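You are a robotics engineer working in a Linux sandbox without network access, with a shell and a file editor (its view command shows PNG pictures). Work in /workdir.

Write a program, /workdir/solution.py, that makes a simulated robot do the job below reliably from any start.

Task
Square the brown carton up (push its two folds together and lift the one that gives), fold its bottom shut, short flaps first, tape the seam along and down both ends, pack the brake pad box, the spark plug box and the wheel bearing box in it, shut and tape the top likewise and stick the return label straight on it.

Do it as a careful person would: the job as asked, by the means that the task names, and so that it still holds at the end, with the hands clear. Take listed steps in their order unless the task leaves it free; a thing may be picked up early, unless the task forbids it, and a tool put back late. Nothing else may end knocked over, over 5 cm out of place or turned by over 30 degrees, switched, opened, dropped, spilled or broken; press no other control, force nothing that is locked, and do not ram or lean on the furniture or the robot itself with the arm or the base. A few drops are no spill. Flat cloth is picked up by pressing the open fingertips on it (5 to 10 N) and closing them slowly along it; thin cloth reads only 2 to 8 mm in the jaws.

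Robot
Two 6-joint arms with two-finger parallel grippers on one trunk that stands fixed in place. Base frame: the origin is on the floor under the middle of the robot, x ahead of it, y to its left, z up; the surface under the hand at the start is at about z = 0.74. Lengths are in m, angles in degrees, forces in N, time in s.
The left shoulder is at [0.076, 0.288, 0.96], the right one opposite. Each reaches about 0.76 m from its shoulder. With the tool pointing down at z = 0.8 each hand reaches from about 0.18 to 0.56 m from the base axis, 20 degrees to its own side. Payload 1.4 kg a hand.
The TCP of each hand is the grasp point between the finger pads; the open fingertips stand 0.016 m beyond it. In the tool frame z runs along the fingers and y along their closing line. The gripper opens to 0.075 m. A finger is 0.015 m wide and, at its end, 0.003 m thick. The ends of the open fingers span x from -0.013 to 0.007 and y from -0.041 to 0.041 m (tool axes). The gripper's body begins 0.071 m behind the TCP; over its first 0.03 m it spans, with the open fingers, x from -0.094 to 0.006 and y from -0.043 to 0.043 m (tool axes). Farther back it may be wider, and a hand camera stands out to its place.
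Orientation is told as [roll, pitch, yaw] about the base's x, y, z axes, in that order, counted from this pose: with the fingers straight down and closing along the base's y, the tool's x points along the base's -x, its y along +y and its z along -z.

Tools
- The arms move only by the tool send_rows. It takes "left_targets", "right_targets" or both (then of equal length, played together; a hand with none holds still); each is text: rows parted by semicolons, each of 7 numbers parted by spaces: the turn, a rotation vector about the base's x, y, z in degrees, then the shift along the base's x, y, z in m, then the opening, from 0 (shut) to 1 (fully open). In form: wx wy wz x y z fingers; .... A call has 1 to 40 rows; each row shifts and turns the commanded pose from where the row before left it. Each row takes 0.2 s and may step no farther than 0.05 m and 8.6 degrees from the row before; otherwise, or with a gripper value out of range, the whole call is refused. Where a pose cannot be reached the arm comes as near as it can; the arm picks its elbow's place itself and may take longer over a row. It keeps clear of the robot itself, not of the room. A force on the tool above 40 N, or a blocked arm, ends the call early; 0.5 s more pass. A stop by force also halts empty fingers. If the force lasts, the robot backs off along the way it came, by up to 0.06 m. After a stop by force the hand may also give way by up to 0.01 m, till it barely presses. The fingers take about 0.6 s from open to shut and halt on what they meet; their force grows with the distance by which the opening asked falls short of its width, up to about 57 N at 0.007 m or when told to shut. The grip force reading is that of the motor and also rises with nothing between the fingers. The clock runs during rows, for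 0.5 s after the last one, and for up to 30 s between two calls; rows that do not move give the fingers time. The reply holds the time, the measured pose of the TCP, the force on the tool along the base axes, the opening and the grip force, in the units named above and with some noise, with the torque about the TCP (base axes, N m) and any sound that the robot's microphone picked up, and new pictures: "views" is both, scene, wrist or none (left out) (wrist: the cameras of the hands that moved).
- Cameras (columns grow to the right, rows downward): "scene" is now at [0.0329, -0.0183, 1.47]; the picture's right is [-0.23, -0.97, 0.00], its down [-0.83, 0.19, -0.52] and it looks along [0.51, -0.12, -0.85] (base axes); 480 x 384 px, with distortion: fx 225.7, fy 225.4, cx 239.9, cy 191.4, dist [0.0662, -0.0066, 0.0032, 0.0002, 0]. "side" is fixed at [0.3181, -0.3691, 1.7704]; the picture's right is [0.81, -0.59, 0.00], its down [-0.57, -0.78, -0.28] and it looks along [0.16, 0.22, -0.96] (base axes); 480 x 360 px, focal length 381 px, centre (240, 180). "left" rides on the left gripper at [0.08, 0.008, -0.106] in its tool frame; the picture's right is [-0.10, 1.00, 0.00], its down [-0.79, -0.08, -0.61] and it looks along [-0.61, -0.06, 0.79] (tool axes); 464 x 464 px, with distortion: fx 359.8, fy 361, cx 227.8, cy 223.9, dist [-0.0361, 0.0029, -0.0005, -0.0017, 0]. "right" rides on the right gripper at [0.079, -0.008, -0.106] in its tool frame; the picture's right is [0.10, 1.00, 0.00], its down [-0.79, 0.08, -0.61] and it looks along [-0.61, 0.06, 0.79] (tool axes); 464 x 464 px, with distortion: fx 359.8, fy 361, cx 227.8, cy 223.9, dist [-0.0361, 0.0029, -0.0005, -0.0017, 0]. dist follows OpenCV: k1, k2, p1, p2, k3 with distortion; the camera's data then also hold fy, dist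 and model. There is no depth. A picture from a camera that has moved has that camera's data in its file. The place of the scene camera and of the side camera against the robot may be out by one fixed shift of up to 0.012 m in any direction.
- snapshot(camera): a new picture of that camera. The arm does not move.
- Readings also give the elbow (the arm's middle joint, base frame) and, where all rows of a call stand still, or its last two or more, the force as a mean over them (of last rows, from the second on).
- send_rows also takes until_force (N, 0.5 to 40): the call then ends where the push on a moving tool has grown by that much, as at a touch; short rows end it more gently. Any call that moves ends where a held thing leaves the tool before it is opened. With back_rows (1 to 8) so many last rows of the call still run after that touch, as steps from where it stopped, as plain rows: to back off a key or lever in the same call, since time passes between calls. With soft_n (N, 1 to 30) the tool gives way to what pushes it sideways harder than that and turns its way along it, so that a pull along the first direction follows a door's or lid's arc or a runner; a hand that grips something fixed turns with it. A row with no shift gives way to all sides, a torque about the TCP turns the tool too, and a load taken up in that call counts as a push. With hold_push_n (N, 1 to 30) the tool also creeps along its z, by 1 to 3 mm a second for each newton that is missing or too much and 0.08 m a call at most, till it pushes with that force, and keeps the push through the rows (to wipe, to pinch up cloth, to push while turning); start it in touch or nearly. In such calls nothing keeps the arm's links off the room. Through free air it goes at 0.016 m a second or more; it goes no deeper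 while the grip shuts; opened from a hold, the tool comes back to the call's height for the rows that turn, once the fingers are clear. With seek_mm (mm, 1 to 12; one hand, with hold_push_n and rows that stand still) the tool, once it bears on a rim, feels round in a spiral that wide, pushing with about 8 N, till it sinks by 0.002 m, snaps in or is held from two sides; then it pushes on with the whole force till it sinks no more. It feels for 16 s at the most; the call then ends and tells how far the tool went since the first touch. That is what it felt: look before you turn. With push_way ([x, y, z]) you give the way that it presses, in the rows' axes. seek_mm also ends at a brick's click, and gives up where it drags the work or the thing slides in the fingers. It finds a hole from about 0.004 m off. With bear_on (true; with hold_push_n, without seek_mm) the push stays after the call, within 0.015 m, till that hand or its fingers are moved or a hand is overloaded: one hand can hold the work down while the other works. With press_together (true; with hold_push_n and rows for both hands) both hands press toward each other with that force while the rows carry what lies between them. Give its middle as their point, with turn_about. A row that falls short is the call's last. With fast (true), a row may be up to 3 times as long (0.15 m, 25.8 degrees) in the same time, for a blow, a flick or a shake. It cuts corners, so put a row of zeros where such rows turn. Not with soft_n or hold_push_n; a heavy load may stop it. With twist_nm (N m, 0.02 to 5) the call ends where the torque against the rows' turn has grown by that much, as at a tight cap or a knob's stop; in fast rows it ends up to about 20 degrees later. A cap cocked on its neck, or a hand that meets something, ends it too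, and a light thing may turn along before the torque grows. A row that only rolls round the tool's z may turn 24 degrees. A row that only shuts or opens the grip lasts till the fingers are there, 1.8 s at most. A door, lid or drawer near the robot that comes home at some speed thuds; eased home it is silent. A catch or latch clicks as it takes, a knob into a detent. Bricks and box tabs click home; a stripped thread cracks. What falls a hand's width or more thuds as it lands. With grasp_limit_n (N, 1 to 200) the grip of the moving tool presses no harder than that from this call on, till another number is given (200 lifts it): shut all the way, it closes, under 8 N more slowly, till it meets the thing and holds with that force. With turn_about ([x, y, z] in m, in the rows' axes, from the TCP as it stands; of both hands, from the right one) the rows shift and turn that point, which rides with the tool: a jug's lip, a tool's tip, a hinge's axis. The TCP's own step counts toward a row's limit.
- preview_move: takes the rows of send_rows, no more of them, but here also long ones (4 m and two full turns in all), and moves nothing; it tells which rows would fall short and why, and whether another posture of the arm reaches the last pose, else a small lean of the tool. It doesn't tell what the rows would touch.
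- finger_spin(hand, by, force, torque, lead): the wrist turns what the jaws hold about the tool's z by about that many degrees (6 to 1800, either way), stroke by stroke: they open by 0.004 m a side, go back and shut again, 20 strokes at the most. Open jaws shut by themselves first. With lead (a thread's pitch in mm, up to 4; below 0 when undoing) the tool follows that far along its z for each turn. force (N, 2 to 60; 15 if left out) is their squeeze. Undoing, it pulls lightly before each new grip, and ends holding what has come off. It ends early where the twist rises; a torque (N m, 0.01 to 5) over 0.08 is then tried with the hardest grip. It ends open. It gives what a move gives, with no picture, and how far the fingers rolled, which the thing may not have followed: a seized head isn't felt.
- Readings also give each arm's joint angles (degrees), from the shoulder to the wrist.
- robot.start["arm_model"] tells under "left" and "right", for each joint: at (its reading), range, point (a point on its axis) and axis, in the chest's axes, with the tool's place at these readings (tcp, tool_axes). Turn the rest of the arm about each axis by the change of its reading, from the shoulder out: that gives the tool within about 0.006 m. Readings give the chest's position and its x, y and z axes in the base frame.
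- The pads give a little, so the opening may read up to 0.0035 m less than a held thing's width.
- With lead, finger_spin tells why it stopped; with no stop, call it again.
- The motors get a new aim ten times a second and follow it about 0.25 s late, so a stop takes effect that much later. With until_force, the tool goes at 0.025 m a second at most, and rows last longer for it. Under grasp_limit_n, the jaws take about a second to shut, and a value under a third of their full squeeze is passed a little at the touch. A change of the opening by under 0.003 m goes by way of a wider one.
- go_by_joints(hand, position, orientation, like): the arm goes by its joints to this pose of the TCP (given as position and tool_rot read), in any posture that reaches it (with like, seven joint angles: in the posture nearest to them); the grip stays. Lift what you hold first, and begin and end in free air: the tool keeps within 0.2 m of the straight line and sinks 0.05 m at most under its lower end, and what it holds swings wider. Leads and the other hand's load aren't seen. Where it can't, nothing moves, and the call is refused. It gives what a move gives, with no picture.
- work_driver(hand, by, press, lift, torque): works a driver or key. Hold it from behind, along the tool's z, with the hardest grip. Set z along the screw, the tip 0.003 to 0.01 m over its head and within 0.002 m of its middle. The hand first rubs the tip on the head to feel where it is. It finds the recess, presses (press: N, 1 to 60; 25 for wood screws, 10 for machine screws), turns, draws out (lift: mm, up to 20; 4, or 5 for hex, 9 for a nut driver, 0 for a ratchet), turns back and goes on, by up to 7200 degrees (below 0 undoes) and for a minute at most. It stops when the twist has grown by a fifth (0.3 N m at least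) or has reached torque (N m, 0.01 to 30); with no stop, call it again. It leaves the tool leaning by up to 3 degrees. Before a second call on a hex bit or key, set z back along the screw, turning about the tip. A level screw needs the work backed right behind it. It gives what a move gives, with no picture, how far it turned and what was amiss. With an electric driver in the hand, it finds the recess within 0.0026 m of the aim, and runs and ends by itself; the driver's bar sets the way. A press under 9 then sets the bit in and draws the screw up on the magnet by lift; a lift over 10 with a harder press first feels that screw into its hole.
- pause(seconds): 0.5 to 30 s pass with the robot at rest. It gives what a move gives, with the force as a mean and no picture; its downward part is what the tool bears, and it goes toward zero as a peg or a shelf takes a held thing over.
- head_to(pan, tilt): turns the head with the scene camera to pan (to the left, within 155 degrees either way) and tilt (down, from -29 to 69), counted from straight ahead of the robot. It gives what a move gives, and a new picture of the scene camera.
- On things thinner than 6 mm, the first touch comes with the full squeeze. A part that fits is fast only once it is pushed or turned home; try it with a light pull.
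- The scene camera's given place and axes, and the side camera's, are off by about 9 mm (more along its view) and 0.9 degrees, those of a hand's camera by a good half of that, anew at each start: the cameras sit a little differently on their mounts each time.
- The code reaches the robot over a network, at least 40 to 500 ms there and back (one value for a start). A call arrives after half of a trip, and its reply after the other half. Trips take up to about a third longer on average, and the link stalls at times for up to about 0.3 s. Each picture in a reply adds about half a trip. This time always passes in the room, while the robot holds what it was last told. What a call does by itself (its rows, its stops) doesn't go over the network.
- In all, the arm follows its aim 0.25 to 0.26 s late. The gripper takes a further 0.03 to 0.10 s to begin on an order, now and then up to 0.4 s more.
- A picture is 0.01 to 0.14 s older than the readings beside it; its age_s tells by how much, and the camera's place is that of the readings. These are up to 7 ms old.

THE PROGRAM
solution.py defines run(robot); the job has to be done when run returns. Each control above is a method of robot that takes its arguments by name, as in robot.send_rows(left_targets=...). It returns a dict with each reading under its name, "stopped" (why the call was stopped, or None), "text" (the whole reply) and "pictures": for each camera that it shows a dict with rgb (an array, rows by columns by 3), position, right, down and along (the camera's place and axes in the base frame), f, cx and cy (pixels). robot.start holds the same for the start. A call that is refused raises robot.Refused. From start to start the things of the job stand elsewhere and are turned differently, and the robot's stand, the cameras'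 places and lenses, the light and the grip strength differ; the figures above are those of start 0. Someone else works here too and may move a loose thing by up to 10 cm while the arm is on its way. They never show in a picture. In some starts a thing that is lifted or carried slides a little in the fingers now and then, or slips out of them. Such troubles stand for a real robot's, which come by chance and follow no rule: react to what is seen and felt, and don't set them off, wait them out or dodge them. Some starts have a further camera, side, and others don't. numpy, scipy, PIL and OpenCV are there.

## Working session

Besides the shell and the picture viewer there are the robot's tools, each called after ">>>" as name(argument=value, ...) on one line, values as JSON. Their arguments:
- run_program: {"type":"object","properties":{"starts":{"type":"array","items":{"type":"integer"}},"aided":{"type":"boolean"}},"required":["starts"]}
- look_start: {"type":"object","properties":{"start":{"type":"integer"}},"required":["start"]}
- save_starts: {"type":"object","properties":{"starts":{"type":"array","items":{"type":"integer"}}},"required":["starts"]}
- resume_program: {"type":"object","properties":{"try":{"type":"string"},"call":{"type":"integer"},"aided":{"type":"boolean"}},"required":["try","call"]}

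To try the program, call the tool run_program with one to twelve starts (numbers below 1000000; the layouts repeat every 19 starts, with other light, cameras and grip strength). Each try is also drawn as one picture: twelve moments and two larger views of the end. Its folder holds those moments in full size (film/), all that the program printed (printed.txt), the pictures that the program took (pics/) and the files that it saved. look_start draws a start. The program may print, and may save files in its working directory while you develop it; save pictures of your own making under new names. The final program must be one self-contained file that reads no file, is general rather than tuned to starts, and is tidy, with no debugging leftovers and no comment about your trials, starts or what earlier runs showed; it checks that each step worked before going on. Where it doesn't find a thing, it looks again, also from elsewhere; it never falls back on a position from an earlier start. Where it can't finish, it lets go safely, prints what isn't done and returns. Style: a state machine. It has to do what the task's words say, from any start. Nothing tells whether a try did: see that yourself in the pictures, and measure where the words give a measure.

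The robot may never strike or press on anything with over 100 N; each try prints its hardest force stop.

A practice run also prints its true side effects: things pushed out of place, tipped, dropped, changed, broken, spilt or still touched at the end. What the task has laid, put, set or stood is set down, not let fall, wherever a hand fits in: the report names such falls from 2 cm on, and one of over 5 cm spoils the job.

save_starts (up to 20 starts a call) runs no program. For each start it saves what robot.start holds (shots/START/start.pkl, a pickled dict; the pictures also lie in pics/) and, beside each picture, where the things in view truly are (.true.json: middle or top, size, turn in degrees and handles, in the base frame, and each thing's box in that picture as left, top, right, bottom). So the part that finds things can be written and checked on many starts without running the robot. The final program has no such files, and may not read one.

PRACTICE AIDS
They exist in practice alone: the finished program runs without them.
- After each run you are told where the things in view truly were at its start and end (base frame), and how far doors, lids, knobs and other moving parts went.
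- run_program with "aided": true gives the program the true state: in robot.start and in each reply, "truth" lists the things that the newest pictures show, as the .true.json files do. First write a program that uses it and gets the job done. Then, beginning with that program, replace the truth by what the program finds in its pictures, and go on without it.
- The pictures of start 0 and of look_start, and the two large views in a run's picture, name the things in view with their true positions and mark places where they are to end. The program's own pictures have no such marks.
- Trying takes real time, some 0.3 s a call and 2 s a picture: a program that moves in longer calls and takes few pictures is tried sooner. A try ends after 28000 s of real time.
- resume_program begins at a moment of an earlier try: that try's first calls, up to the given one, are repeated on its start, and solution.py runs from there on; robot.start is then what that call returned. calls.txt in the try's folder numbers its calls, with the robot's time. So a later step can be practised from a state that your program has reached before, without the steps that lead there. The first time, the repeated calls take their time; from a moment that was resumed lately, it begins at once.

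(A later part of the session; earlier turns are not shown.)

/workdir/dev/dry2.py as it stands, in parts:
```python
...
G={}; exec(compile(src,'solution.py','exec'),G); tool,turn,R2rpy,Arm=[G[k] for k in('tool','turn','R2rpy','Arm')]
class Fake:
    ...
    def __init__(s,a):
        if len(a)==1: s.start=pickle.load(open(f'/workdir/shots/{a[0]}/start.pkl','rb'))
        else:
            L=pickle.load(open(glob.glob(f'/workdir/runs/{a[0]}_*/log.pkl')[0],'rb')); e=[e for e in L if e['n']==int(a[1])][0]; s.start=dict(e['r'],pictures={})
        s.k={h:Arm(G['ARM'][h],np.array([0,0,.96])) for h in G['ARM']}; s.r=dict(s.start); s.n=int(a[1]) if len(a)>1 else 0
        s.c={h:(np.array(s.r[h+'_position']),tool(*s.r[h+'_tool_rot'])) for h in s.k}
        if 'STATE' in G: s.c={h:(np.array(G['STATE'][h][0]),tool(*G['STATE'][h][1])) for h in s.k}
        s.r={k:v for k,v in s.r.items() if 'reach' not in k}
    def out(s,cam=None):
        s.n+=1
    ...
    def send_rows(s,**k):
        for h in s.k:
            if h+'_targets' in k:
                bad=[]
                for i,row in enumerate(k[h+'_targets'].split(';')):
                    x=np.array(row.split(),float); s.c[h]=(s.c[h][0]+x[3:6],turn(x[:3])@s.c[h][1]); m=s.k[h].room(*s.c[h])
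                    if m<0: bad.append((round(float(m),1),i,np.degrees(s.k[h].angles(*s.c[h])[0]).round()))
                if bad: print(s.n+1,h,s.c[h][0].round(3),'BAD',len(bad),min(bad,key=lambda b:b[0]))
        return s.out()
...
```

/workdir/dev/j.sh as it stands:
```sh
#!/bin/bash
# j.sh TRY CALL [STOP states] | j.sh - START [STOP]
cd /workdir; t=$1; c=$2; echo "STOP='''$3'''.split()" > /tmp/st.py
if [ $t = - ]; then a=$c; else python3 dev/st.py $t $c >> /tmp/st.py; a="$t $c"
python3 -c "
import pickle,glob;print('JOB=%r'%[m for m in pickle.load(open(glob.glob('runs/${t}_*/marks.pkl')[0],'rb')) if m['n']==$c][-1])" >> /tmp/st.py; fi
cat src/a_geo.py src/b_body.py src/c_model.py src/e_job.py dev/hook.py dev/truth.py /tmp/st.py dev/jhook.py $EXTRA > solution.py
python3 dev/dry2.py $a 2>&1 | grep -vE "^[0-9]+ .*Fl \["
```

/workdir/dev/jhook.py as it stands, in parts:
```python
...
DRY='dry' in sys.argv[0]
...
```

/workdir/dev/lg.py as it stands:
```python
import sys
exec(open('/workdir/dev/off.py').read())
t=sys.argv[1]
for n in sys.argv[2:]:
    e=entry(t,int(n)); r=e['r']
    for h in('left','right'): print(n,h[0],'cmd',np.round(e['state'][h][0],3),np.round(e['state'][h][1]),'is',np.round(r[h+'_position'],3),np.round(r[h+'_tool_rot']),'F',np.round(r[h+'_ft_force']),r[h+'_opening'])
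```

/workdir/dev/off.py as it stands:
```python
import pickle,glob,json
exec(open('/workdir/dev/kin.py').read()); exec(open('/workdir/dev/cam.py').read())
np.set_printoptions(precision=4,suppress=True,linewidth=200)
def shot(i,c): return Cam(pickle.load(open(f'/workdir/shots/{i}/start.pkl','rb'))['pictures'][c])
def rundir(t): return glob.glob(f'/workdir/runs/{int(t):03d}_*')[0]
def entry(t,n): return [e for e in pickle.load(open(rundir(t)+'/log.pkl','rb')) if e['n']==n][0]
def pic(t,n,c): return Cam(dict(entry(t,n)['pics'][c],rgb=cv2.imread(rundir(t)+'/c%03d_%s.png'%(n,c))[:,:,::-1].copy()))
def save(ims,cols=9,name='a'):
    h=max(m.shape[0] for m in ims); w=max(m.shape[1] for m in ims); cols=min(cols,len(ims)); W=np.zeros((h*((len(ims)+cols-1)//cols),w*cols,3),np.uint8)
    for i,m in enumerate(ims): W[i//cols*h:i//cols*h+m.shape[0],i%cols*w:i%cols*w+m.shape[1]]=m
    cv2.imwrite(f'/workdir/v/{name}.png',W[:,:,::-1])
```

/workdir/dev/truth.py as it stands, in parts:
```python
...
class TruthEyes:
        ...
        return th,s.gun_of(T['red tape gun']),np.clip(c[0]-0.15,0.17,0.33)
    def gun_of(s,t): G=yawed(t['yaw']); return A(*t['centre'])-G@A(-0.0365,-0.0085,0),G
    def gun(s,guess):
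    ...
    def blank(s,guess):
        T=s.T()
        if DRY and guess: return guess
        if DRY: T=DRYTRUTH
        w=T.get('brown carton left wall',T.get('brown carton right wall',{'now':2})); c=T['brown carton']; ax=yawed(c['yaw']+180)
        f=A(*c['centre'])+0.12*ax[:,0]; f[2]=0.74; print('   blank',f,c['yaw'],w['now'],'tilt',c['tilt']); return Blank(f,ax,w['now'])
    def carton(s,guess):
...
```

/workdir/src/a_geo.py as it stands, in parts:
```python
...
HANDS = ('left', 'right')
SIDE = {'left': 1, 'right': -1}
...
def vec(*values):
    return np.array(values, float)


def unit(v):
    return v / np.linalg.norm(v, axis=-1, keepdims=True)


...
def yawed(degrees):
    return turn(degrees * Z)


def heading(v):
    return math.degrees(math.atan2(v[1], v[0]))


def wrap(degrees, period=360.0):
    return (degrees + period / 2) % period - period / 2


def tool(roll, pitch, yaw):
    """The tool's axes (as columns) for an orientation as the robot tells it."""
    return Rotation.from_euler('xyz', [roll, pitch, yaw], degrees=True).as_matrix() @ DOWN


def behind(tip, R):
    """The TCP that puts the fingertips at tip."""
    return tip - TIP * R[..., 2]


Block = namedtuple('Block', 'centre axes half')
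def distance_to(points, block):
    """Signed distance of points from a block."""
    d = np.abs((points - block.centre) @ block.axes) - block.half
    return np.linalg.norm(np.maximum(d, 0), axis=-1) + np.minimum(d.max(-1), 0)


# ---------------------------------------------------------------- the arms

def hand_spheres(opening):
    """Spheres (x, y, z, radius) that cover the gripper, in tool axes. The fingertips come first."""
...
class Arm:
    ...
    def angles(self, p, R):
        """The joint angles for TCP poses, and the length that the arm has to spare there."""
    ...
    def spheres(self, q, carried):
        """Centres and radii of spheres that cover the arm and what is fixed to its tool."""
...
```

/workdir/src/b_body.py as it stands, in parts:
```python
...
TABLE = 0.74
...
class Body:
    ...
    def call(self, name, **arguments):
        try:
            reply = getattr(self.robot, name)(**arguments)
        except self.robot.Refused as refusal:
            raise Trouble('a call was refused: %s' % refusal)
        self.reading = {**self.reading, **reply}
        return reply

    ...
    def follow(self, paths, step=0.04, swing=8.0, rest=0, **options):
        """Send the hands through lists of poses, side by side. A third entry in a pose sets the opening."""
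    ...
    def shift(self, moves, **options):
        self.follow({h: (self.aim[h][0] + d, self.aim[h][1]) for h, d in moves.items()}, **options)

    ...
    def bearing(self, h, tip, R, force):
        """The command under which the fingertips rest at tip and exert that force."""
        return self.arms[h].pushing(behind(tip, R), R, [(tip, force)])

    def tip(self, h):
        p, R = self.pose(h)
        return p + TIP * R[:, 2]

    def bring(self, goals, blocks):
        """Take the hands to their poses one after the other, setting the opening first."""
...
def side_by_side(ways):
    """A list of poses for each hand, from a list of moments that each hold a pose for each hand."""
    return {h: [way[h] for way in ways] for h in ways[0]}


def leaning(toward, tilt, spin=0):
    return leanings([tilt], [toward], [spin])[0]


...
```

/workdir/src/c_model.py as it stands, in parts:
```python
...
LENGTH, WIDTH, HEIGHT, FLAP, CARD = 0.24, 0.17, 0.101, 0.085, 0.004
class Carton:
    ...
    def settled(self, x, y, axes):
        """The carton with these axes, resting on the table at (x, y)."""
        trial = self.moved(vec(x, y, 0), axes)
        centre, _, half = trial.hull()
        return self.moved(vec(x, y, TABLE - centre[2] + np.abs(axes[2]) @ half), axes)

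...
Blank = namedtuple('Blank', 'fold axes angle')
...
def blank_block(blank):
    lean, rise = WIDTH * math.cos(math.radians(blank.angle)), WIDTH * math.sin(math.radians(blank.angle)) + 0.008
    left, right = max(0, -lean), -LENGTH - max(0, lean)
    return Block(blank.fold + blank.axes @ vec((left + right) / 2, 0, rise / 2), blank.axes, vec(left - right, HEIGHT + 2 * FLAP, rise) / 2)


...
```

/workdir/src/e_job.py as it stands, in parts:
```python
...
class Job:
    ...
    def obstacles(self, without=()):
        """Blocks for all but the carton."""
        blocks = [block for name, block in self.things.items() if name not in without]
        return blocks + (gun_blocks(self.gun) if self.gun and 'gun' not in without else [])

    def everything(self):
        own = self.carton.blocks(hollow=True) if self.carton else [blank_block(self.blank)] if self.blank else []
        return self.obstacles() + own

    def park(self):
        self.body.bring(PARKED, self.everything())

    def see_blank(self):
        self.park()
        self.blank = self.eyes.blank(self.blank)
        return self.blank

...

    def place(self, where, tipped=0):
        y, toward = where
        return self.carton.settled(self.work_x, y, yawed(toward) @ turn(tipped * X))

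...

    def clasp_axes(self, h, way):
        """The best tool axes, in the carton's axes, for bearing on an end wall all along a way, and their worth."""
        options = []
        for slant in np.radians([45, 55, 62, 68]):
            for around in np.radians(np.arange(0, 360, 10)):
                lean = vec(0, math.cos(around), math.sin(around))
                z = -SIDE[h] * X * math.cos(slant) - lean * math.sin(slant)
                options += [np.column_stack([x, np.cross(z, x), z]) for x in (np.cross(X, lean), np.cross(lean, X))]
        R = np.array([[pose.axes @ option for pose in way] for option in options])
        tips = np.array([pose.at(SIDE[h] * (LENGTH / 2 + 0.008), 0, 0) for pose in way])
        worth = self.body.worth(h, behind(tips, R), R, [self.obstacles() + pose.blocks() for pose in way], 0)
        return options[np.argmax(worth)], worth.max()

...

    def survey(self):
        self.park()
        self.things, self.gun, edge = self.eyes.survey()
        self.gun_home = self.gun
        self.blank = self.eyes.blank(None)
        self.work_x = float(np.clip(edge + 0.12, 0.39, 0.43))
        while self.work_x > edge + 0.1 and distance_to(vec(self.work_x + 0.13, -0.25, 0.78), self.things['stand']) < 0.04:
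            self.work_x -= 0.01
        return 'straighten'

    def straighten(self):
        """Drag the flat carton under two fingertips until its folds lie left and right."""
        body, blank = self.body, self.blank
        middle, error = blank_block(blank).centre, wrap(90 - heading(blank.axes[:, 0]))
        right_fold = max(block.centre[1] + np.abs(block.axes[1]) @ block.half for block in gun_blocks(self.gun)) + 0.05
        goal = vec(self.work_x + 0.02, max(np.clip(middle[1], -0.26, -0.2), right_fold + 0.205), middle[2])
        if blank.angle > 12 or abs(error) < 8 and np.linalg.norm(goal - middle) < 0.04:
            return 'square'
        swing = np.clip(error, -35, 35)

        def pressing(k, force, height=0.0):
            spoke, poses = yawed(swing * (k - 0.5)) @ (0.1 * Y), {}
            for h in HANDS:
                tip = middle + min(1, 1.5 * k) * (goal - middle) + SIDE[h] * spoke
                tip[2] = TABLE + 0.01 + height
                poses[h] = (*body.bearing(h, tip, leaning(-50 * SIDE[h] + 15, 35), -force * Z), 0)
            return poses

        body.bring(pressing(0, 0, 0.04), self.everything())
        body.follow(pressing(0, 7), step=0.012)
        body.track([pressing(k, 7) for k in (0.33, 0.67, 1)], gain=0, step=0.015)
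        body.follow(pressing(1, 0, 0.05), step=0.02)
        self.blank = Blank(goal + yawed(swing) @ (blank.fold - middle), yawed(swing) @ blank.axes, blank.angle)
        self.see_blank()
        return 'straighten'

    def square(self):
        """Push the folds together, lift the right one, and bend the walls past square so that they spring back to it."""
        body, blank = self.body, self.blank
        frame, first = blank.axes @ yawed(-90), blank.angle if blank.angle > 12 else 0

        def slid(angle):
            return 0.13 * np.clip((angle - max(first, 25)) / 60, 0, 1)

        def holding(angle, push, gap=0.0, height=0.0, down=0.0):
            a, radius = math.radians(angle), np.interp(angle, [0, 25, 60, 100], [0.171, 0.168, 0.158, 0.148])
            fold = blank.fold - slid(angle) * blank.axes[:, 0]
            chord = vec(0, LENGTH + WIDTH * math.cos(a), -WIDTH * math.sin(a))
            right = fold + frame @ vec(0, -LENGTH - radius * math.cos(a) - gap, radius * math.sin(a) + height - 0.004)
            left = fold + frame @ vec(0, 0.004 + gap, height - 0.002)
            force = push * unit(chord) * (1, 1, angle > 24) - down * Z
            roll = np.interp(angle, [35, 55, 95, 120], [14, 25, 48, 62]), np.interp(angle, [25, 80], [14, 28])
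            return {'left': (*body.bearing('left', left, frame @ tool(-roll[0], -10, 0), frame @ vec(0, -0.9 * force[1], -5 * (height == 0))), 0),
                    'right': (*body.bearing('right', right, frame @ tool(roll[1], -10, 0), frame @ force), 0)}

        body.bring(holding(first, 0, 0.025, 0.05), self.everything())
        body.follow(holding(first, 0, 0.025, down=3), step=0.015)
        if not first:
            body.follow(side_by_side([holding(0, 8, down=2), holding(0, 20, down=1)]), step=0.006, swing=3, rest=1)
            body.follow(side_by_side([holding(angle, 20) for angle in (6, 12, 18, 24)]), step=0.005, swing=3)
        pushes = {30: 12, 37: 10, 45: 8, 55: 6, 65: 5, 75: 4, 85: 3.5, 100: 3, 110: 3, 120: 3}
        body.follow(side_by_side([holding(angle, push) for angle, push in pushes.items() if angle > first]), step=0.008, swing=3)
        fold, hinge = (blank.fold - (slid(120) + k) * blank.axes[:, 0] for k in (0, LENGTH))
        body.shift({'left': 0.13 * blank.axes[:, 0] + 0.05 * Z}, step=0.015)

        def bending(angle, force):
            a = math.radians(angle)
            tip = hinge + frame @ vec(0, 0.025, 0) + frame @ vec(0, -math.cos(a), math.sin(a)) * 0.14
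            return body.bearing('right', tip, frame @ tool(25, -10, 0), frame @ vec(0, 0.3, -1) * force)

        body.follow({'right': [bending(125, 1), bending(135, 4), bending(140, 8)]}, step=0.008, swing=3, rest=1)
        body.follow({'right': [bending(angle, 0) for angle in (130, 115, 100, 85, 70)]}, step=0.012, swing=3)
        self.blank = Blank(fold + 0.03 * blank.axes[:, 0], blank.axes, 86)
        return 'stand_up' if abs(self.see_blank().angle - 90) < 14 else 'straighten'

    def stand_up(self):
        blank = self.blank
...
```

View /workdir/v/a.png

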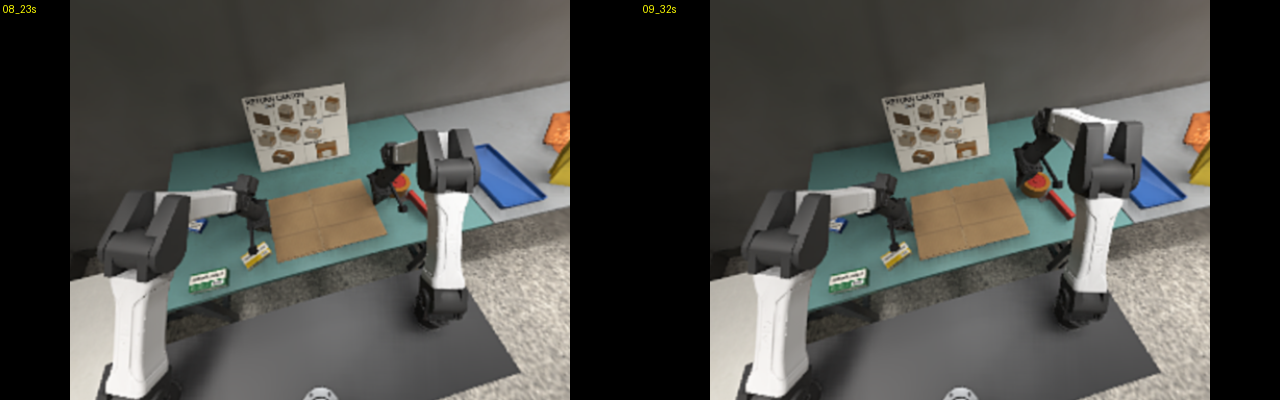

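```bash
cd /workdir && for t in 010 011 012; do echo == $t; sed -n '/^def run/,$p' runs/${t}_start14/solution.py | cut -c1-280; cut -c1-170 runs/${t}_start14/printed.txt | head -24; done; python dev/lg.py 009 11 2>&1 | tail -2
```

```text
== 010
def run(robot):
    b=Bot(robot,{'left': ([0.444, -0.0304, 0.7815], [-31.591, -12.706, -3.57], 0.0), 'right': ([0.43055, -0.26352, 0.83787], [32.293, -4.375, 0.457], 0.0), 'n': 11}); b.show=lambda h:None
    def T(tag):
        t=b.truth(); c=t.get('brown carton',{}); w=t.get('brown carton left wall',t.get('brown carton right wall',{}))
        print(b.n,tag,'Fl',b.F('left').round(),'Fr',b.F('right').round(),'p',b.r['right_position'],c.get('centre'),c.get('yaw'),c.get('tilt'),w.get('now'),b.r['stopped'] or '')
    def go(th,tau,rl):
        t=math.radians(th); Rl=rpy2R([rl,-10,0]); Rr=rpy2R([14+min(th-25,60)*0.3,-10,0])
        pl=tip(A(0.455,0.055,0.738),Rl); pr=tip(A(0.455,-0.19-0.165*math.cos(t),0.738+0.16*math.sin(t)),Rr)
        d=A(0,0.24+0.17*math.cos(t),-0.17*math.sin(t)); L=np.linalg.norm(d); F=d/L*tau*L/(0.24*0.17*math.sin(t))
        return dict(left=loaded(b,'left',pl,Rl,(0,-F[1]*0.8,-5)),right=loaded(b,'right',pr,Rr,F))
    for th,tau,rl in[(30,.6,-14),(37,.6,-14),(45,.6,-18),(55,.5,-25),(65,.5,-30),(75,.5,-35),(85,.5,-40),(95,.5,-45),(80,0,-45),(65,0,-45),(50,0,-45),(35,0,-45)]:
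        b.move(**go(th,tau,rl),step=0.008,turn=3,hold=2,views='both' if th in(55,95,35) else 'wrist'); T('%d'%th)
    b.pause(10); b.snap('side'); T('later')
    print(b.state())
12 30 Fl [-3.  9.  4.] Fr [  2. -13.   3.] p [0.4525, -0.3477, 0.826] [0.46, -0.072, 0.742] -89.0 0 25.7 
13 37 Fl [-3.  6.  4.] Fr [  0. -11.   2.] p [0.4521, -0.3428, 0.836] [0.46, -0.072, 0.742] -89.0 0 29.4 
14 45 Fl [0. 4. 4.] Fr [ 0. -9.  4.] p [0.452, -0.3323, 0.8541] [0.46, -0.072, 0.742] -89.0 0 36.6 
15 55 Fl [2. 3. 6.] Fr [-1. -8.  4.] p [0.4525, -0.3148, 0.8748] [0.46, -0.072, 0.742] -89.0 0 46.1 
16 65 Fl [0. 1. 4.] Fr [ 2. -2.  1.] p [0.4517, -0.264, 0.8914] [0.46, -0.072, 0.743] -89.0 0 67.0 
17 75 Fl [-0.  1.  2.] Fr [ 2. -2.  1.] p [0.4498, -0.2415, 0.8952] [0.46, -0.072, 0.743] -89.0 1 74.8 
18 85 Fl [-1. -0.  2.] Fr [ 2. -3. -0.] p [0.45, -0.2168, 0.8987] [0.459, -0.07, 0.754] -90.0 5 77.4 
19 95 Fl [-0. -0.  2.] Fr [ 4. -3.  0.] p [0.449, -0.1873, 0.8972] [0.458, -0.069, 0.753] -90.0 4 92.1 
20 80 Fl [-0. -1.  2.] Fr [ 0.  0. -0.] p [0.4496, -0.2272, 0.8965] [0.459, -0.068, 0.754] -90.0 5 72.4 
21 65 Fl [-1. -1.  4.] Fr [-1.  1. -0.] p [0.45, -0.2648, 0.8908] [0.458, -0.068, 0.745] -90.0 1 64.9 
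22 50 Fl [-1. -2.  3.] Fr [-1.  0.  1.] p [0.4529, -0.2993, 0.884] [0.46, -0.068, 0.742] -90.0 0 53.9 
23 35 Fl [-1. -2.  3.] Fr [ 0. -1.  1.] p [0.4546, -0.3287, 0.8547] [0.46, -0.068, 0.742] -89.0 0 39.5 
25 later Fl [ 0. -0.  4.] Fr [-0. -1.  1.] p [0.4547, -0.3294, 0.8531] [0.46, -0.068, 0.742] -89.0 0 39.0 
{'left': ([0.44262, 0.0758, 0.72892], [-41.44, -7.959, -0.011], 0.0), 'right': ([0.45233, -0.32983, 0.84484], [17.0, -10.002, -0.0], 0.0), 'n': 25}
== 011
def run(robot):
    b=Bot(robot,STATE); b.show=lambda h:None
    def T(tag):
        t=b.truth(); c=t.get('brown carton',{}); w=t.get('brown carton left wall',t.get('brown carton right wall',{}))
        print(b.n,tag,'Fl',b.F('left').round(),'Fr',b.F('right').round(),'p',b.r['right_position'],c.get('centre'),c.get('yaw'),c.get('tilt'),w.get('now'),b.r['stopped'] or '')
    def go(th,tau,rl,rr=None,rad=0.16):
        t=math.radians(th); Rl=rpy2R([rl,-10,0]); Rr=rpy2R([rr or 14+min(th-25,60)*0.3,-10,0])
        pl=tip(A(0.455,0.057,0.738),Rl); pr=tip(A(0.455,-0.19-rad*math.cos(t),0.738+rad*math.sin(t)),Rr)
        d=A(0,0.24+0.17*math.cos(t),-0.17*math.sin(t)); L=np.linalg.norm(d); F=d/L*tau*L/(0.24*0.17*math.sin(t))
        return dict(left=loaded(b,'left',pl,Rl,(0,-F[1]*0.8,-5)),right=loaded(b,'right',pr,Rr,F))
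    b.pause(3)
    p,R=b.cmd['right']; b.move(right=(p+A(0,-0.17,0.0),R),step=0.02); b.snap('side'); T('free'); b.pause(5); b.snap('side'); T('free')
    b.move(**{'right':go(30,0,-45,30,0.14)['right']})
    for th,tau,rl in[(60,.3,-45),(90,.3,-50),(105,.4,-55),(120,.4,-60),(130,.4,-60)]:
        b.move(**go(th,tau,rl,30,0.14),step=0.012,turn=3,hold=2,views='scene'); T('%d'%th)
    b.pause(3)
    p,R=b.cmd['right']; b.move(right=(p+A(0,-0.25,0.03),R),step=0.02); b.snap('side'); T('free'); b.pause(10); b.snap('side'); T('free')
22 free Fl [ 0. -1.  2.] Fr [-2.  2. -2.] p [0.4496, -0.3459, 0.9107] [0.459, -0.07, 0.742] -90.0 0 33.2 
24 free Fl [-0. -0.  2.] Fr [-2.  2. -0.] p [0.4475, -0.3463, 0.9111] [0.459, -0.07, 0.742] -90.0 0 33.2 
26 60 Fl [ 1. -0.  3.] Fr [ 1.  0. -0.] p [0.4494, -0.2624, 0.8616] [0.459, -0.067, 0.742] -89.0 0 23.0 
27 90 Fl [-1. -1.  3.] Fr [ 2. -1.  0.] p [0.4476, -0.1941, 0.8833] [0.459, -0.067, 0.742] -89.0 0 23.0 
28 105 Fl [ 1. -1.  3.] Fr [ 2. -0.  1.] p [0.4478, -0.1569, 0.8802] [0.459, -0.067, 0.742] -89.0 0 23.0 
29 120 Fl [-0. -2.  4.] Fr [ 0. -1.  0.] p [0.4509, -0.1243, 0.8773] [0.459, -0.067, 0.742] -89.0 0 23.0 
30 130 Fl [-1. -2.  3.] Fr [ 1. -0. -0.] p [0.4518, -0.1045, 0.8657] [0.459, -0.067, 0.742] -89.0 0 23.0 
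33 free Fl [-1. -1.  2.] Fr [-2.  1. -1.] p [0.4503, -0.355, 0.8888] [0.459, -0.067, 0.742] -89.0 0 23.0 
35 free Fl [-2. -2.  3.] Fr [-2.  1.  0.] p [0.4483, -0.3551, 0.889] [0.459, -0.067, 0.742] -89.0 0 23.0 
== 012
def run(robot):
    b=Bot(robot,STATE); b.show=lambda h:None
    def T(tag):
        t=b.truth(); c=t.get('brown carton',{}); w=t.get('brown carton left wall',t.get('brown carton right wall',{}))
        print(b.n,tag,'Fl',b.F('left').round(),'Fr',b.F('right').round(),'p',b.r['right_position'],c.get('centre'),c.get('yaw'),c.get('tilt'),w.get('now'),b.r['stopped'] or '')
    def go(th,tau,rl,rr=None,rad=0.16):
        t=math.radians(th); Rl=rpy2R([rl,-10,0]); Rr=rpy2R([rr or 14+min(th-25,60)*0.3,-10,0])
        pl=tip(A(0.455,0.057,0.738),Rl); pr=tip(A(0.455,-0.19-rad*math.cos(t),0.738+rad*math.sin(t)),Rr)
        d=A(0,0.24+0.17*math.cos(t),-0.17*math.sin(t)); L=np.linalg.norm(d); F=d/L*tau*L/(0.24*0.17*math.sin(t))
        return dict(left=loaded(b,'left',pl,Rl,(0,-F[1]*0.8,-5)),right=loaded(b,'right',pr,Rr,F))
    for th,tau,rl in[(100,.4,-55),(110,.4,-60),(120,.4,-62)]:
        b.move(**go(th,tau,rl,25,0.15),step=0.012,turn=3,hold=2,views='scene'); T('%d'%th)
    p,R=b.cmd['left']; b.move(left=(p+A(-0.03,0.12,0.06),R),views='scene'); T('left away')
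    for th in (130,140,150,140,130,120,110,100,90,80,70):
        b.move(right=go(th,0.2 if th>=130 else 0.0,-60,25,0.15)['right'],step=0.012,turn=3,hold=2,views='scene'); T('%d'%th)
    b.pause(10); b.snap('side'); T('free')
20 100 Fl [1. 0. 2.] Fr [ 2. -1. -1.] p [0.447, -0.1712, 0.89] [0.457, -0.065, 0.75] -91.0 3 99.0 
21 110 Fl [ 0. -1.  4.] Fr [ 1. -1.  1.] p [0.4481, -0.147, 0.8897] [0.456, -0.065, 0.744] -91.0 1 110.9 
22 120 Fl [ 0. -0.  3.] Fr [-0. -1.  1.] p [0.4529, -0.1227, 0.8892] [0.458, -0.064, 0.749] -91.0 1 119.7 
23 left away Fl [-0.  0. -1.] Fr [ 1. -1.  2.] p [0.4528, -0.1206, 0.8892] [0.459, -0.04, 0.742] -86.0 0 110.9 
24 130 Fl [ 0.  0. -1.] Fr [ 0. -2.  2.] p [0.4529, -0.1028, 0.876] [0.448, -0.019, 0.742] -90.0 0 111.4 
25 140 Fl [ 1.  1. -1.] Fr [-1. -3.  3.] p [0.4493, -0.0877, 0.8617] [0.444, -0.026, 0.744] -92.0 1 124.4 
26 150 Fl [ 1.  0. -1.] Fr [-2. -6.  9.] p [0.4466, -0.0781, 0.8494] [0.442, -0.033, 0.747] -93.0 2 135.0 
27 140 Fl [ 0.  0. -1.] Fr [-2. -2.  4.] p [0.4475, -0.0801, 0.8509] [0.442, -0.033, 0.747] -93.0 2 135.0 
28 130 Fl [-1. -0. -1.] Fr [ 1.  0. -1.] p [0.4499, -0.0958, 0.8561] [0.444, -0.035, 0.742] -94.0 1 127.2 
29 120 Fl [ 1. -0. -1.] Fr [ 1.  0. -1.] p [0.45, -0.1216, 0.8683] [0.443, -0.035, 0.742] -94.0 0 112.8 
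30 110 Fl [-0.  0. -1.] Fr [ 1. -0. -2.] p [0.4487, -0.1459, 0.8782] [0.443, -0.035, 0.742] -94.0 0 100.0 
31 100 Fl [-0. -0. -1.] Fr [ 1.  0. -1.] p [0.4481, -0.1706, 0.8848] [0.443, -0.035, 0.742] -94.0 0 88.3 
32 90 Fl [-0.  1. -1.] Fr [ 0.  0. -1.] p [0.4491, -0.1958, 0.8881] [0.443, -0.035, 0.742] -94.0 0 85.8 
33 80 Fl [ 1.  1. -1.] Fr [ 1.  1. -0.] p [0.451, -0.2222, 0.8882] [0.443, -0.035, 0.742] -94.0 0 85.8 
34 70 Fl [ 0.  0. -2.] Fr [-0.  1. -0.] p [0.4512, -0.2467, 0.8876] [0.443, -0.035, 0.742] -94.0 0 85.8 
36 free Fl [ 0.  0. -1.] Fr [-1.  1. -1.] p [0.452, -0.2478, 0.8882] [0.443, -0.035, 0.742] -94.0 0 85.8 
11 l cmd [ 0.444 -0.03   0.782] [-32. -13.  -4.] is [0.444 0.049 0.754] [-17.  -9.  -1.] F [-2. 16.  3.] 0.0
11 r cmd [ 0.431 -0.264  0.838] [32. -4.  0.] is [ 0.452 -0.349  0.82 ] [14. -9.  2.] F [  0. -18.   3.] 0.0
```

```bash
cd /workdir && python - <<'E'
s=open('src/e_job.py').read()
old=s[s.index("        def slid(angle):"):s.index("        def bending(angle, force):")]
new='''        fold = blank.fold

        def holding(angle, push, gap=0.0, height=0.0, down=0.0, slid=0.0):
            a, radius = math.radians(angle), np.interp(angle, [0, 25, 60, 100], [0.171, 0.168, 0.158, 0.148])
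            origin, floating = fold - slid * blank.axes[:, 0], height > 0 or slid > 0
            chord = vec(0, LENGTH + WIDTH * math.cos(a), -WIDTH * math.sin(a))
            right = origin + frame @ vec(0, -LENGTH - radius * math.cos(a) - gap, radius * math.sin(a) + height - 0.004)
            left = origin + frame @ vec(0, 0.004 + gap, height + (0.012 if slid else -0.002))
            force = push * unit(chord) * (1, 1, angle > 24) - down * Z
            roll = np.interp(angle, [45, 65, 95, 120], [14, 22, 42, 60]), np.interp(angle, [25, 80], [14, 28])
            return {'left': (*body.bearing('left', left, frame @ tool(-roll[0], -10, 0), frame @ vec(0, -0.9 * force[1], -5 * (not floating))), 0),
                    'right': (*body.bearing('right', right, frame @ tool(roll[1], -10, 0), frame @ force), 0)}

        body.bring(holding(first, 0, 0.025, 0.05), self.everything())
        body.follow(holding(first, 0, 0.025, down=3), step=0.015)
        if not first:
            body.follow(side_by_side([holding(0, 8, down=2), holding(0, 20, down=1)]), step=0.006, swing=3, rest=1)
            middle = (body.tip('left') + body.tip('right')) / 2
            fold = fold + blank.axes[:, 0] * ((middle - fold) @ blank.axes[:, 0] + (LENGTH + WIDTH) / 2)
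            fold[2] = body.tip('left')[2] + 0.002
            body.follow(side_by_side([holding(angle, 20) for angle in (6, 12, 18, 24)]), step=0.005, swing=3)
        pushes = {30: 12, 37: 10, 45: 8, 55: 6, 68: 5}
        body.follow(side_by_side([holding(angle, push) for angle, push in pushes.items() if angle > min(first, 60)]), step=0.008, swing=3)
        way = [holding(68, 4.5, slid=slid) for slid in (0.001, 0.06, 0.12)]
        way += [holding(angle, 3, slid=0.12) for angle in (80, 90, 100, 110, 120)]
        body.follow(side_by_side(way), step=0.008, swing=3)
        fold, hinge = (fold - (0.12 + k) * blank.axes[:, 0] for k in (0, LENGTH))
        body.shift({'left': 0.13 * blank.axes[:, 0] + 0.07 * Z}, step=0.015)

'''
s=s.replace(old,new)
open('src/e_job.py','w').write(s)
s=open('dev/dry2.py').read()
s=s.replace("""                if bad: print""","""                    if s.things:
                        cs,rs=s.k[h].spheres(s.k[h].angles(*s.c[h])[0],G['hand_spheres'](x[6]))
                        for nm,bl in s.things.items():
                            g=(G['distance_to'](cs,bl)-rs).min()
                            if g<min(0.004,hit.get(nm,1)): hit[nm]=round(g,3)
                if hit: print(s.n+1,h,'NEAR',hit)
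                if bad: print""").replace("bad=[]","bad=[]; hit={}").replace("        s.r={k:v for k,v in s.r.items() if 'reach' not in k}","""        s.r={k:v for k,v in s.r.items() if 'reach' not in k}
        s.things={n:G['Block'](np.array(t['centre']),G['yawed'](t['yaw']),np.array(t['size'])/2) for n,t in G.get('DRYTRUTH',{}).items() if 'size' in t and (n.endswith('box') or 'feeder' in n or 'gun' in n)}""")
open('dev/dry2.py','w').write(s)
E
for i in 14 0 5 11 13; do echo == $i; dev/j.sh - $i "fold_long"; done
```

```text
== 14
## 0 survey
   blank [0.46 0.06 0.74] -90.0 2.0 tilt 0
## 4 straighten
## 4 square
## 18 stand_up
## 29 fold_short
## 38 fold_long
== 0
## 0 survey
   blank [ 0.5321 -0.1629  0.74  ] -108.0 2.0 tilt 0
## 4 straighten
5 left NEAR {'wheel bearing box': np.float64(0.0), 'brake pad box': np.float64(-0.026)}
7 left NEAR {'brake pad box': np.float64(-0.029)}
8 left NEAR {'brake pad box': np.float64(-0.028)}
9 left NEAR {'brake pad box': np.float64(-0.027)}
10 left NEAR {'brake pad box': np.float64(-0.024)}
11 left NEAR {'brake pad box': np.float64(-0.02)}
## 14 straighten
## 14 square
## 28 stand_up
## 39 fold_short
## 48 fold_long
== 5
## 0 survey
   blank [ 0.4792 -0.0111  0.74  ] -92.0 2.0 tilt 0
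## 4 straighten
## 14 straighten
## 14 square
15 left NEAR {'label feeder': np.float64(-0.021)}
17 left NEAR {'label feeder': np.float64(-0.044)}
18 left NEAR {'label feeder': np.float64(-0.045)}
20 left NEAR {'label feeder': np.float64(-0.027)}
21 left NEAR {'label feeder': np.float64(-0.026)}
22 left NEAR {'label feeder': np.float64(-0.01)}
23 left NEAR {'label feeder': np.float64(-0.011)}
## 28 stand_up
## 39 fold_short
## 48 fold_long
== 11
## 0 survey
   blank [0.3699 0.003  0.74  ] -89.0 2.0 tilt 0
## 4 straighten
## 14 straighten
## 14 square
17 left NEAR {'label feeder': np.float64(-0.017), 'spark plug box': np.float64(-0.001)}
18 left NEAR {'spark plug box': np.float64(-0.001), 'label feeder': np.float64(-0.02)}
## 28 stand_up
## 39 fold_short
## 48 fold_long
== 13
## 0 survey
Traceback (most recent call last):
  File "/workdir/dev/dry2.py", line 42, in <module>
    G['run'](Fake(sys.argv[1:]))
    ~~~~~~~~^^^^^^^^^^^^^^^^^^^^
  File "solution.py", line 890, in run
    state=getattr(job,state)()
  File "solution.py", line 622, in survey
    self.things, self.gun, edge = self.eyes.survey()
                                  ~~~~~~~~~~~~~~~~^^
  File "solution.py", line 836, in survey
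    t=T[n]; th[k]=Block(A(*t['centre']),yawed(t['yaw']),A(*t['size'])/2)
      ~^^^
KeyError: 'label feeder'
```

```bash
cd /workdir && cat > dev/lay.py <<'E'
import json,glob,numpy as np,cv2
def truth(i):
    D={}
    for f in glob.glob(f'/workdir/shots/{i}/pics/*.true.json'):
        T=json.load(open(f)); D.update({t['name']:t for t in (T if isinstance(T,list) else T.get('things',T))})
    return D
if __name__=='__main__':
    W=np.full((4*230,5*400,3),255,np.uint8); k=300
    for i in range(19):
        im=W[i//5*230:i//5*230+230,i%5*400:i%5*400+400]; D=truth(i)
        P=lambda x,y:(int(165-y*k),int(250-x*k))
        def rect(c,yaw,lo,hi,w,col):
            a=np.radians(yaw); d=np.array([np.cos(a),np.sin(a)]); n=np.array([-d[1],d[0]])
            cv2.polylines(im,[np.array([P(*(np.array(c[:2])+d*u+n*v)) for u,v in((lo,-w),(hi,-w),(hi,w),(lo,w))])],True,col,2)
        for x in(0.2,0.4,0.6): cv2.line(im,P(x,0.5),P(x,-0.75),(220,220,220),1)
        for y in(0.3,0,-0.3,-0.6): cv2.line(im,P(0.1,y),P(0.8,y),(220,220,220),1)
        for n,t in D.items():
            col={'brake pad box':(0,160,0),'spark plug box':(0,200,230),'wheel bearing box':(255,0,0),'label feeder':(0,0,0),'red tape gun':(0,0,255)}.get(n)
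            if col: rect(t['centre'],t['yaw'],-t['size'][0]/2,t['size'][0]/2,t['size'][1]/2,col)
            if n=='brown carton': rect(t['centre'],t['yaw'],-0.12,0.29,0.135,(30,90,150))
        cv2.putText(im,str(i),(5,20),0,0.6,(0,0,0),2); cv2.rectangle(im,(0,0),(399,229),(0,0,0),1)
    cv2.imwrite('v/a.png',W)
E
python dev/lay.py
```

```text
(no output)
```

View /workdir/v/a.png

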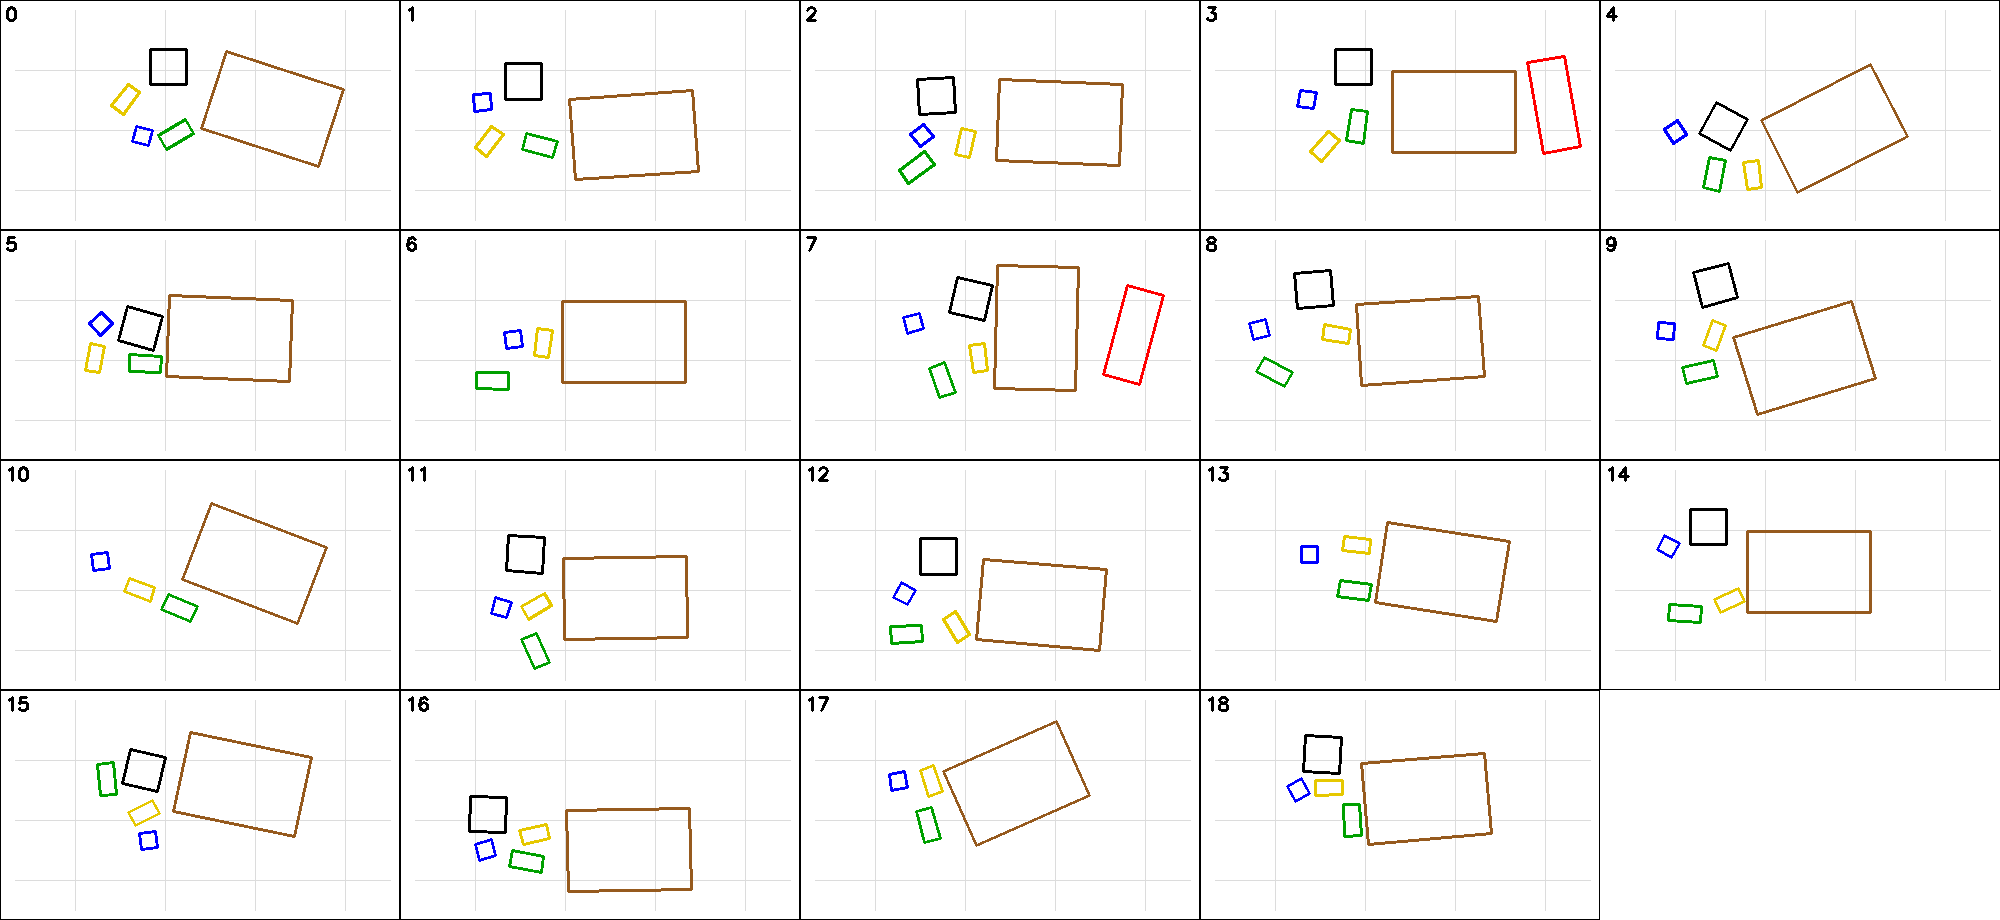

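```bash
cd /workdir && for i in 0 1 2 4 5 6 8 9 10 11 12 13 15 16 17 18; do ls shots/$i/pics | tr '\n' ' ' | sed 's/000_//g; s/[a-z]*.json//g'; echo; done | sort | uniq -c; ls looks 2>/dev/null | head -30; ls
```

```text
     16  left.png left.  right.png right.  scene.png scene.  side.png side. 
dev
pics
runs
shots
solution.py
src
start0
v
```

```bash
cd /workdir && python - <<'E'
s=open('src/e_job.py').read()
old=s[s.index("    def survey(self):"):s.index("    def square(self):")]
new='''    def survey(self):
        """Look at the table, then show the fingertips to the camera so that it agrees with the hands."""
        self.park()
        self.things, self.gun, edge = self.eyes.survey()
        self.blank = self.eyes.blank(None)
        for x, y, z in ((0.42, -0.2, 0.82), (0.44, -0.17, 0.94), (0.33, -0.17, 0.94)):
            poses = {h: (behind(vec(x, y + 0.09 * SIDE[h], z), R), R, 0) for h in HANDS for R in [leaning(-80 * SIDE[h], 45, 90 * SIDE[h])]}
            self.body.bring(poses, self.everything())
            self.eyes.note_fingertips()
        self.park()
        self.things, self.gun, edge = self.eyes.survey()
        self.gun_home, self.blank = self.gun, self.eyes.blank(self.blank)
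        self.work_x = float(np.clip(edge + 0.12, 0.39, 0.43))
        while self.work_x > edge + 0.1 and distance_to(vec(self.work_x + 0.13, -0.25, 0.78), self.things['stand']) < 0.04:
            self.work_x -= 0.01
        return 'straighten'

    def straighten(self):
        """Drag the flat carton under two fingertips until its folds lie left and right, with room for the hands."""
        body, blank = self.body, self.blank
        middle, error = blank_block(blank).centre, wrap(90 - heading(blank.axes[:, 0]))
        spots = np.array([vec(self.work_x + x, y, middle[2]) for x in np.arange(-0.03, 0.07, 0.01) for y in np.arange(-0.38, -0.13, 0.01)])

        def rating(spots, swing):
            axes, last = yawed(swing) @ blank.axes, abs(error - swing) < 10
            spheres = [np.c_[outline(Block(0 * Z, axes, blank_block(blank).half)), np.zeros(80)]]
            for h in HANDS if last else ():
                R, cover = axes @ yawed(-90) @ tool(-18 * SIDE[h], -10, 0), hand_spheres(0)
                spheres.append(np.c_[behind(0.215 * SIDE[h] * axes[:, 0], R) + cover[:, :3] @ R.T, cover[:, 3]])
            return np.minimum(self.room_at(spots, np.vstack(spheres)), 0.02) - 0.12 * np.abs(spots - (self.work_x + 0.02, -0.2, middle[2])) @ (1, 0.4, 0)

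        if blank.angle > 12 or abs(error) < 8 and rating(middle[None], 0)[0] > rating(spots, error).max() - 0.009:
            return 'square'
        swing = np.clip(error, -32, 32)
        stops = [middle] + [spots[np.argmax(rating(spots, k * swing))] for k in (0.5, 1)]

        def pressing(k, force, height=0.0):
            spoke, poses = yawed(swing * (k - 0.5)) @ (0.1 * Y), {}
            for h in HANDS:
                tip = vec(*(np.interp(k, [0, 0.5, 1], [stop[i] for stop in stops]) for i in (0, 1)), TABLE + 0.01 + height) + SIDE[h] * spoke
                poses[h] = (*body.bearing(h, tip, leaning(15 - 50 * SIDE[h], 35, 0), -force * Z), 0)
            return poses

        body.bring(pressing(0, 0, 0.04), self.everything())
        body.follow(pressing(0, 7), step=0.012)
        body.follow(side_by_side([pressing(k, 7) for k in (0.25, 0.5, 0.75, 1)]), step=0.015)
        body.follow(pressing(1, 0, 0.05), step=0.02)
        self.blank = Blank(stops[-1] + yawed(swing) @ (blank.fold - middle), yawed(swing) @ blank.axes, blank.angle)
        self.see_blank()
        return 'straighten'

'''
s=s.replace(old,new)
s=s.replace('''    def park(self):''','''    def room_at(self, spots, spheres):
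        """For each spot, the least gap between the things on the table and these spheres when shifted there."""
        return np.min([distance_to(spots[:, None] + spheres[:, :3], block) - spheres[:, 3] for block in self.obstacles()], axis=(0, 2))

    def park(self):''')
old=s[s.index("    def place(self, where"):s.index("    def clasp_axes")]
new='''    def place(self, where):
        """The carton as near to a working place as the things on the table let it be."""
        y, toward = where
        spots = np.array([vec(self.work_x + dx, y + dy, TABLE + 0.01) for dx in np.arange(-0.02, 0.04, 0.01) for dy in np.arange(-0.15, 0.04, 0.01)])
        half = vec(LENGTH / 2 + 0.01, WIDTH / 2 + (0.03 if toward < 100 else 0), 0)
        room = self.room_at(spots, np.c_[outline(Block(0 * Z, yawed(toward), half)), np.zeros(80)])
        spot = spots[np.argmax(np.minimum(room, 0.025) - 0.1 * np.linalg.norm(spots[:, :2] - (self.work_x, y), axis=1))]
        return self.carton.settled(*spot[:2], yawed(toward))

    def is_at(self, where, reach, degrees):
        goal = self.place(where)
        return (np.linalg.norm((goal.centre - self.carton.centre)[:2]) < reach
                and abs(wrap(heading(self.carton.axes[:, 0]) - where[1])) < degrees)

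'''
s=s.replace(old,new)
open('src/e_job.py','w').write(s)
s=open('src/a_geo.py').read()
s=s.replace('''# ---------------------------------------------------------------- the arms''','''def outline(block):
    """Eighty points round a block's middle plane."""
    k = np.linspace(-1, 1, 20)
    rim = np.vstack([np.c_[k, 0 * k + s, 0 * k] for s in (1, -1)] + [np.c_[0 * k + s, k, 0 * k] for s in (1, -1)])
    return block.centre + (rim * block.half) @ block.axes.T


# ---------------------------------------------------------------- the arms''')
open('src/a_geo.py','w').write(s)
s=open('dev/truth.py').read()
s=s.replace("    def gun_of(","""    def note_fingertips(s): s.b.call('snapshot',camera='scene'); [s.b.call('snapshot',camera=h) for h in HANDS if not DRY and s.b.aim[h][0][2]<0.9]
    def gun_of(""").replace("            t=T[n]; th[k]","            if n not in T: continue\n            t=T[n]; th[k]")
open('dev/truth.py','w').write(s)
E
for i in 14 0 5 7 10 11 13 16; do echo == $i; dev/j.sh - $i "fold_long" | tr '\n' ';' | sed 's/np.float64//g' | cut -c1-900; echo; done
```

```text
== 14
## 0 survey;   blank [0.46 0.06 0.74] -90.0 2.0 tilt 0;## 17 straighten;## 25 straighten;## 25 square;## 39 stand_up;## 50 fold_short;## 59 fold_long;

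== 0
## 0 survey;   blank [ 0.5321 -0.1629  0.74  ] -108.0 2.0 tilt 0;## 17 straighten;18 left NEAR {'wheel bearing box': (0.0), 'brake pad box': (-0.026)};20 left NEAR {'brake pad box': (-0.029)};21 left NEAR {'brake pad box': (-0.028)};22 left NEAR {'brake pad box': (-0.017)};## 25 straighten;## 25 square;28 left NEAR {'wheel bearing box': (-0.015)};29 left NEAR {'wheel bearing box': (-0.014), 'brake pad box': (-0.014)};30 left NEAR {'brake pad box': (-0.002)};31 left NEAR {'brake pad box': (0.003)};## 39 stand_up;## 50 fold_short;55 left NEAR {'brake pad box': (-0.014)};56 left NEAR {'brake pad box': (-0.003)};57 left NEAR {'brake pad box': (-0.003)};## 60 fold_long;

== 5
## 0 survey;   blank [ 0.4792 -0.0111  0.74  ] -92.0 2.0 tilt 0;## 17 straighten;## 25 straighten;## 25 square;28 left NEAR {'brake pad box': (-0.015), 'label feeder': (-0.016)};29 left NEAR {'brake pad box': (-0.014), 'label feeder': (-0.012)};## 39 stand_up;## 50 fold_short;## 59 fold_long;

== 7
## 0 survey;   blank [ 0.302  -0.2349  0.74  ] -1.0 2.0 tilt 0;## 17 straighten;20 left NEAR {'spark plug box': (0.002)};20 right NEAR {'red tape gun': (0.0)};21 left NEAR {'spark plug box': (-0.001)};21 right NEAR {'red tape gun': (-0.024)};## 25 straighten;29 left NEAR {'spark plug box': (-0.019), 'brake pad box': (0.002)};30 left NEAR {'spark plug box': (-0.012)};## 33 straighten;36 left NEAR {'spark plug box': (-0.005)};37 left NEAR {'spark plug box': (-0.016)};38 left NEAR {'spark plug box': (-0.012)};## 41 straighten;

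== 10
## 0 survey;   blank [ 0.562 -0.108  0.74 ] -111.0 2.0 tilt 0;## 17 straighten;18 left NEAR {'spark plug box': (-0.011), 'brake pad box': (-0.028)};20 left NEAR {'brake pad box': (-0.037)};21 left NEAR {'brake pad box': (-0.035)};22 left NEAR {'brake pad box': (-0.005)};## 25 straighten;## 25 square;28 left NEAR {'spark plug box': (-0.013)};29 left NEAR {'spark plug box': (-0.011)};## 39 stand_up;## 50 fold_short;55 left NEAR {'brake pad box': (-0.014)};56 left NEAR {'brake pad box': (-0.003)};57 left NEAR {'brake pad box': (-0.003)};## 60 fold_long;

== 11
## 0 survey;   blank [0.3699 0.003  0.74  ] -89.0 2.0 tilt 0;## 17 straighten;## 17 square;20 left NEAR {'spark plug box': (-0.014)};21 left NEAR {'spark plug box': (-0.009)};## 31 stand_up;## 42 fold_short;## 51 fold_long;

== 13
## 0 survey;   blank [ 0.4928 -0.0545  0.74  ] -99.0 2.0 tilt 0;## 17 straighten;## 25 straighten;## 25 square;28 left NEAR {'brake pad box': (-0.007)};29 left NEAR {'brake pad box': (-0.006)};## 39 stand_up;## 50 fold_short;## 59 fold_long;

== 16
## 0 survey;   blank [ 0.2959 -0.009   0.74  ] -89.0 2.0 tilt 0;## 17 straighten;## 17 square;## 31 stand_up;TROUBLE 31 the hands have no room to clasp the carton [] [735, 620];
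```

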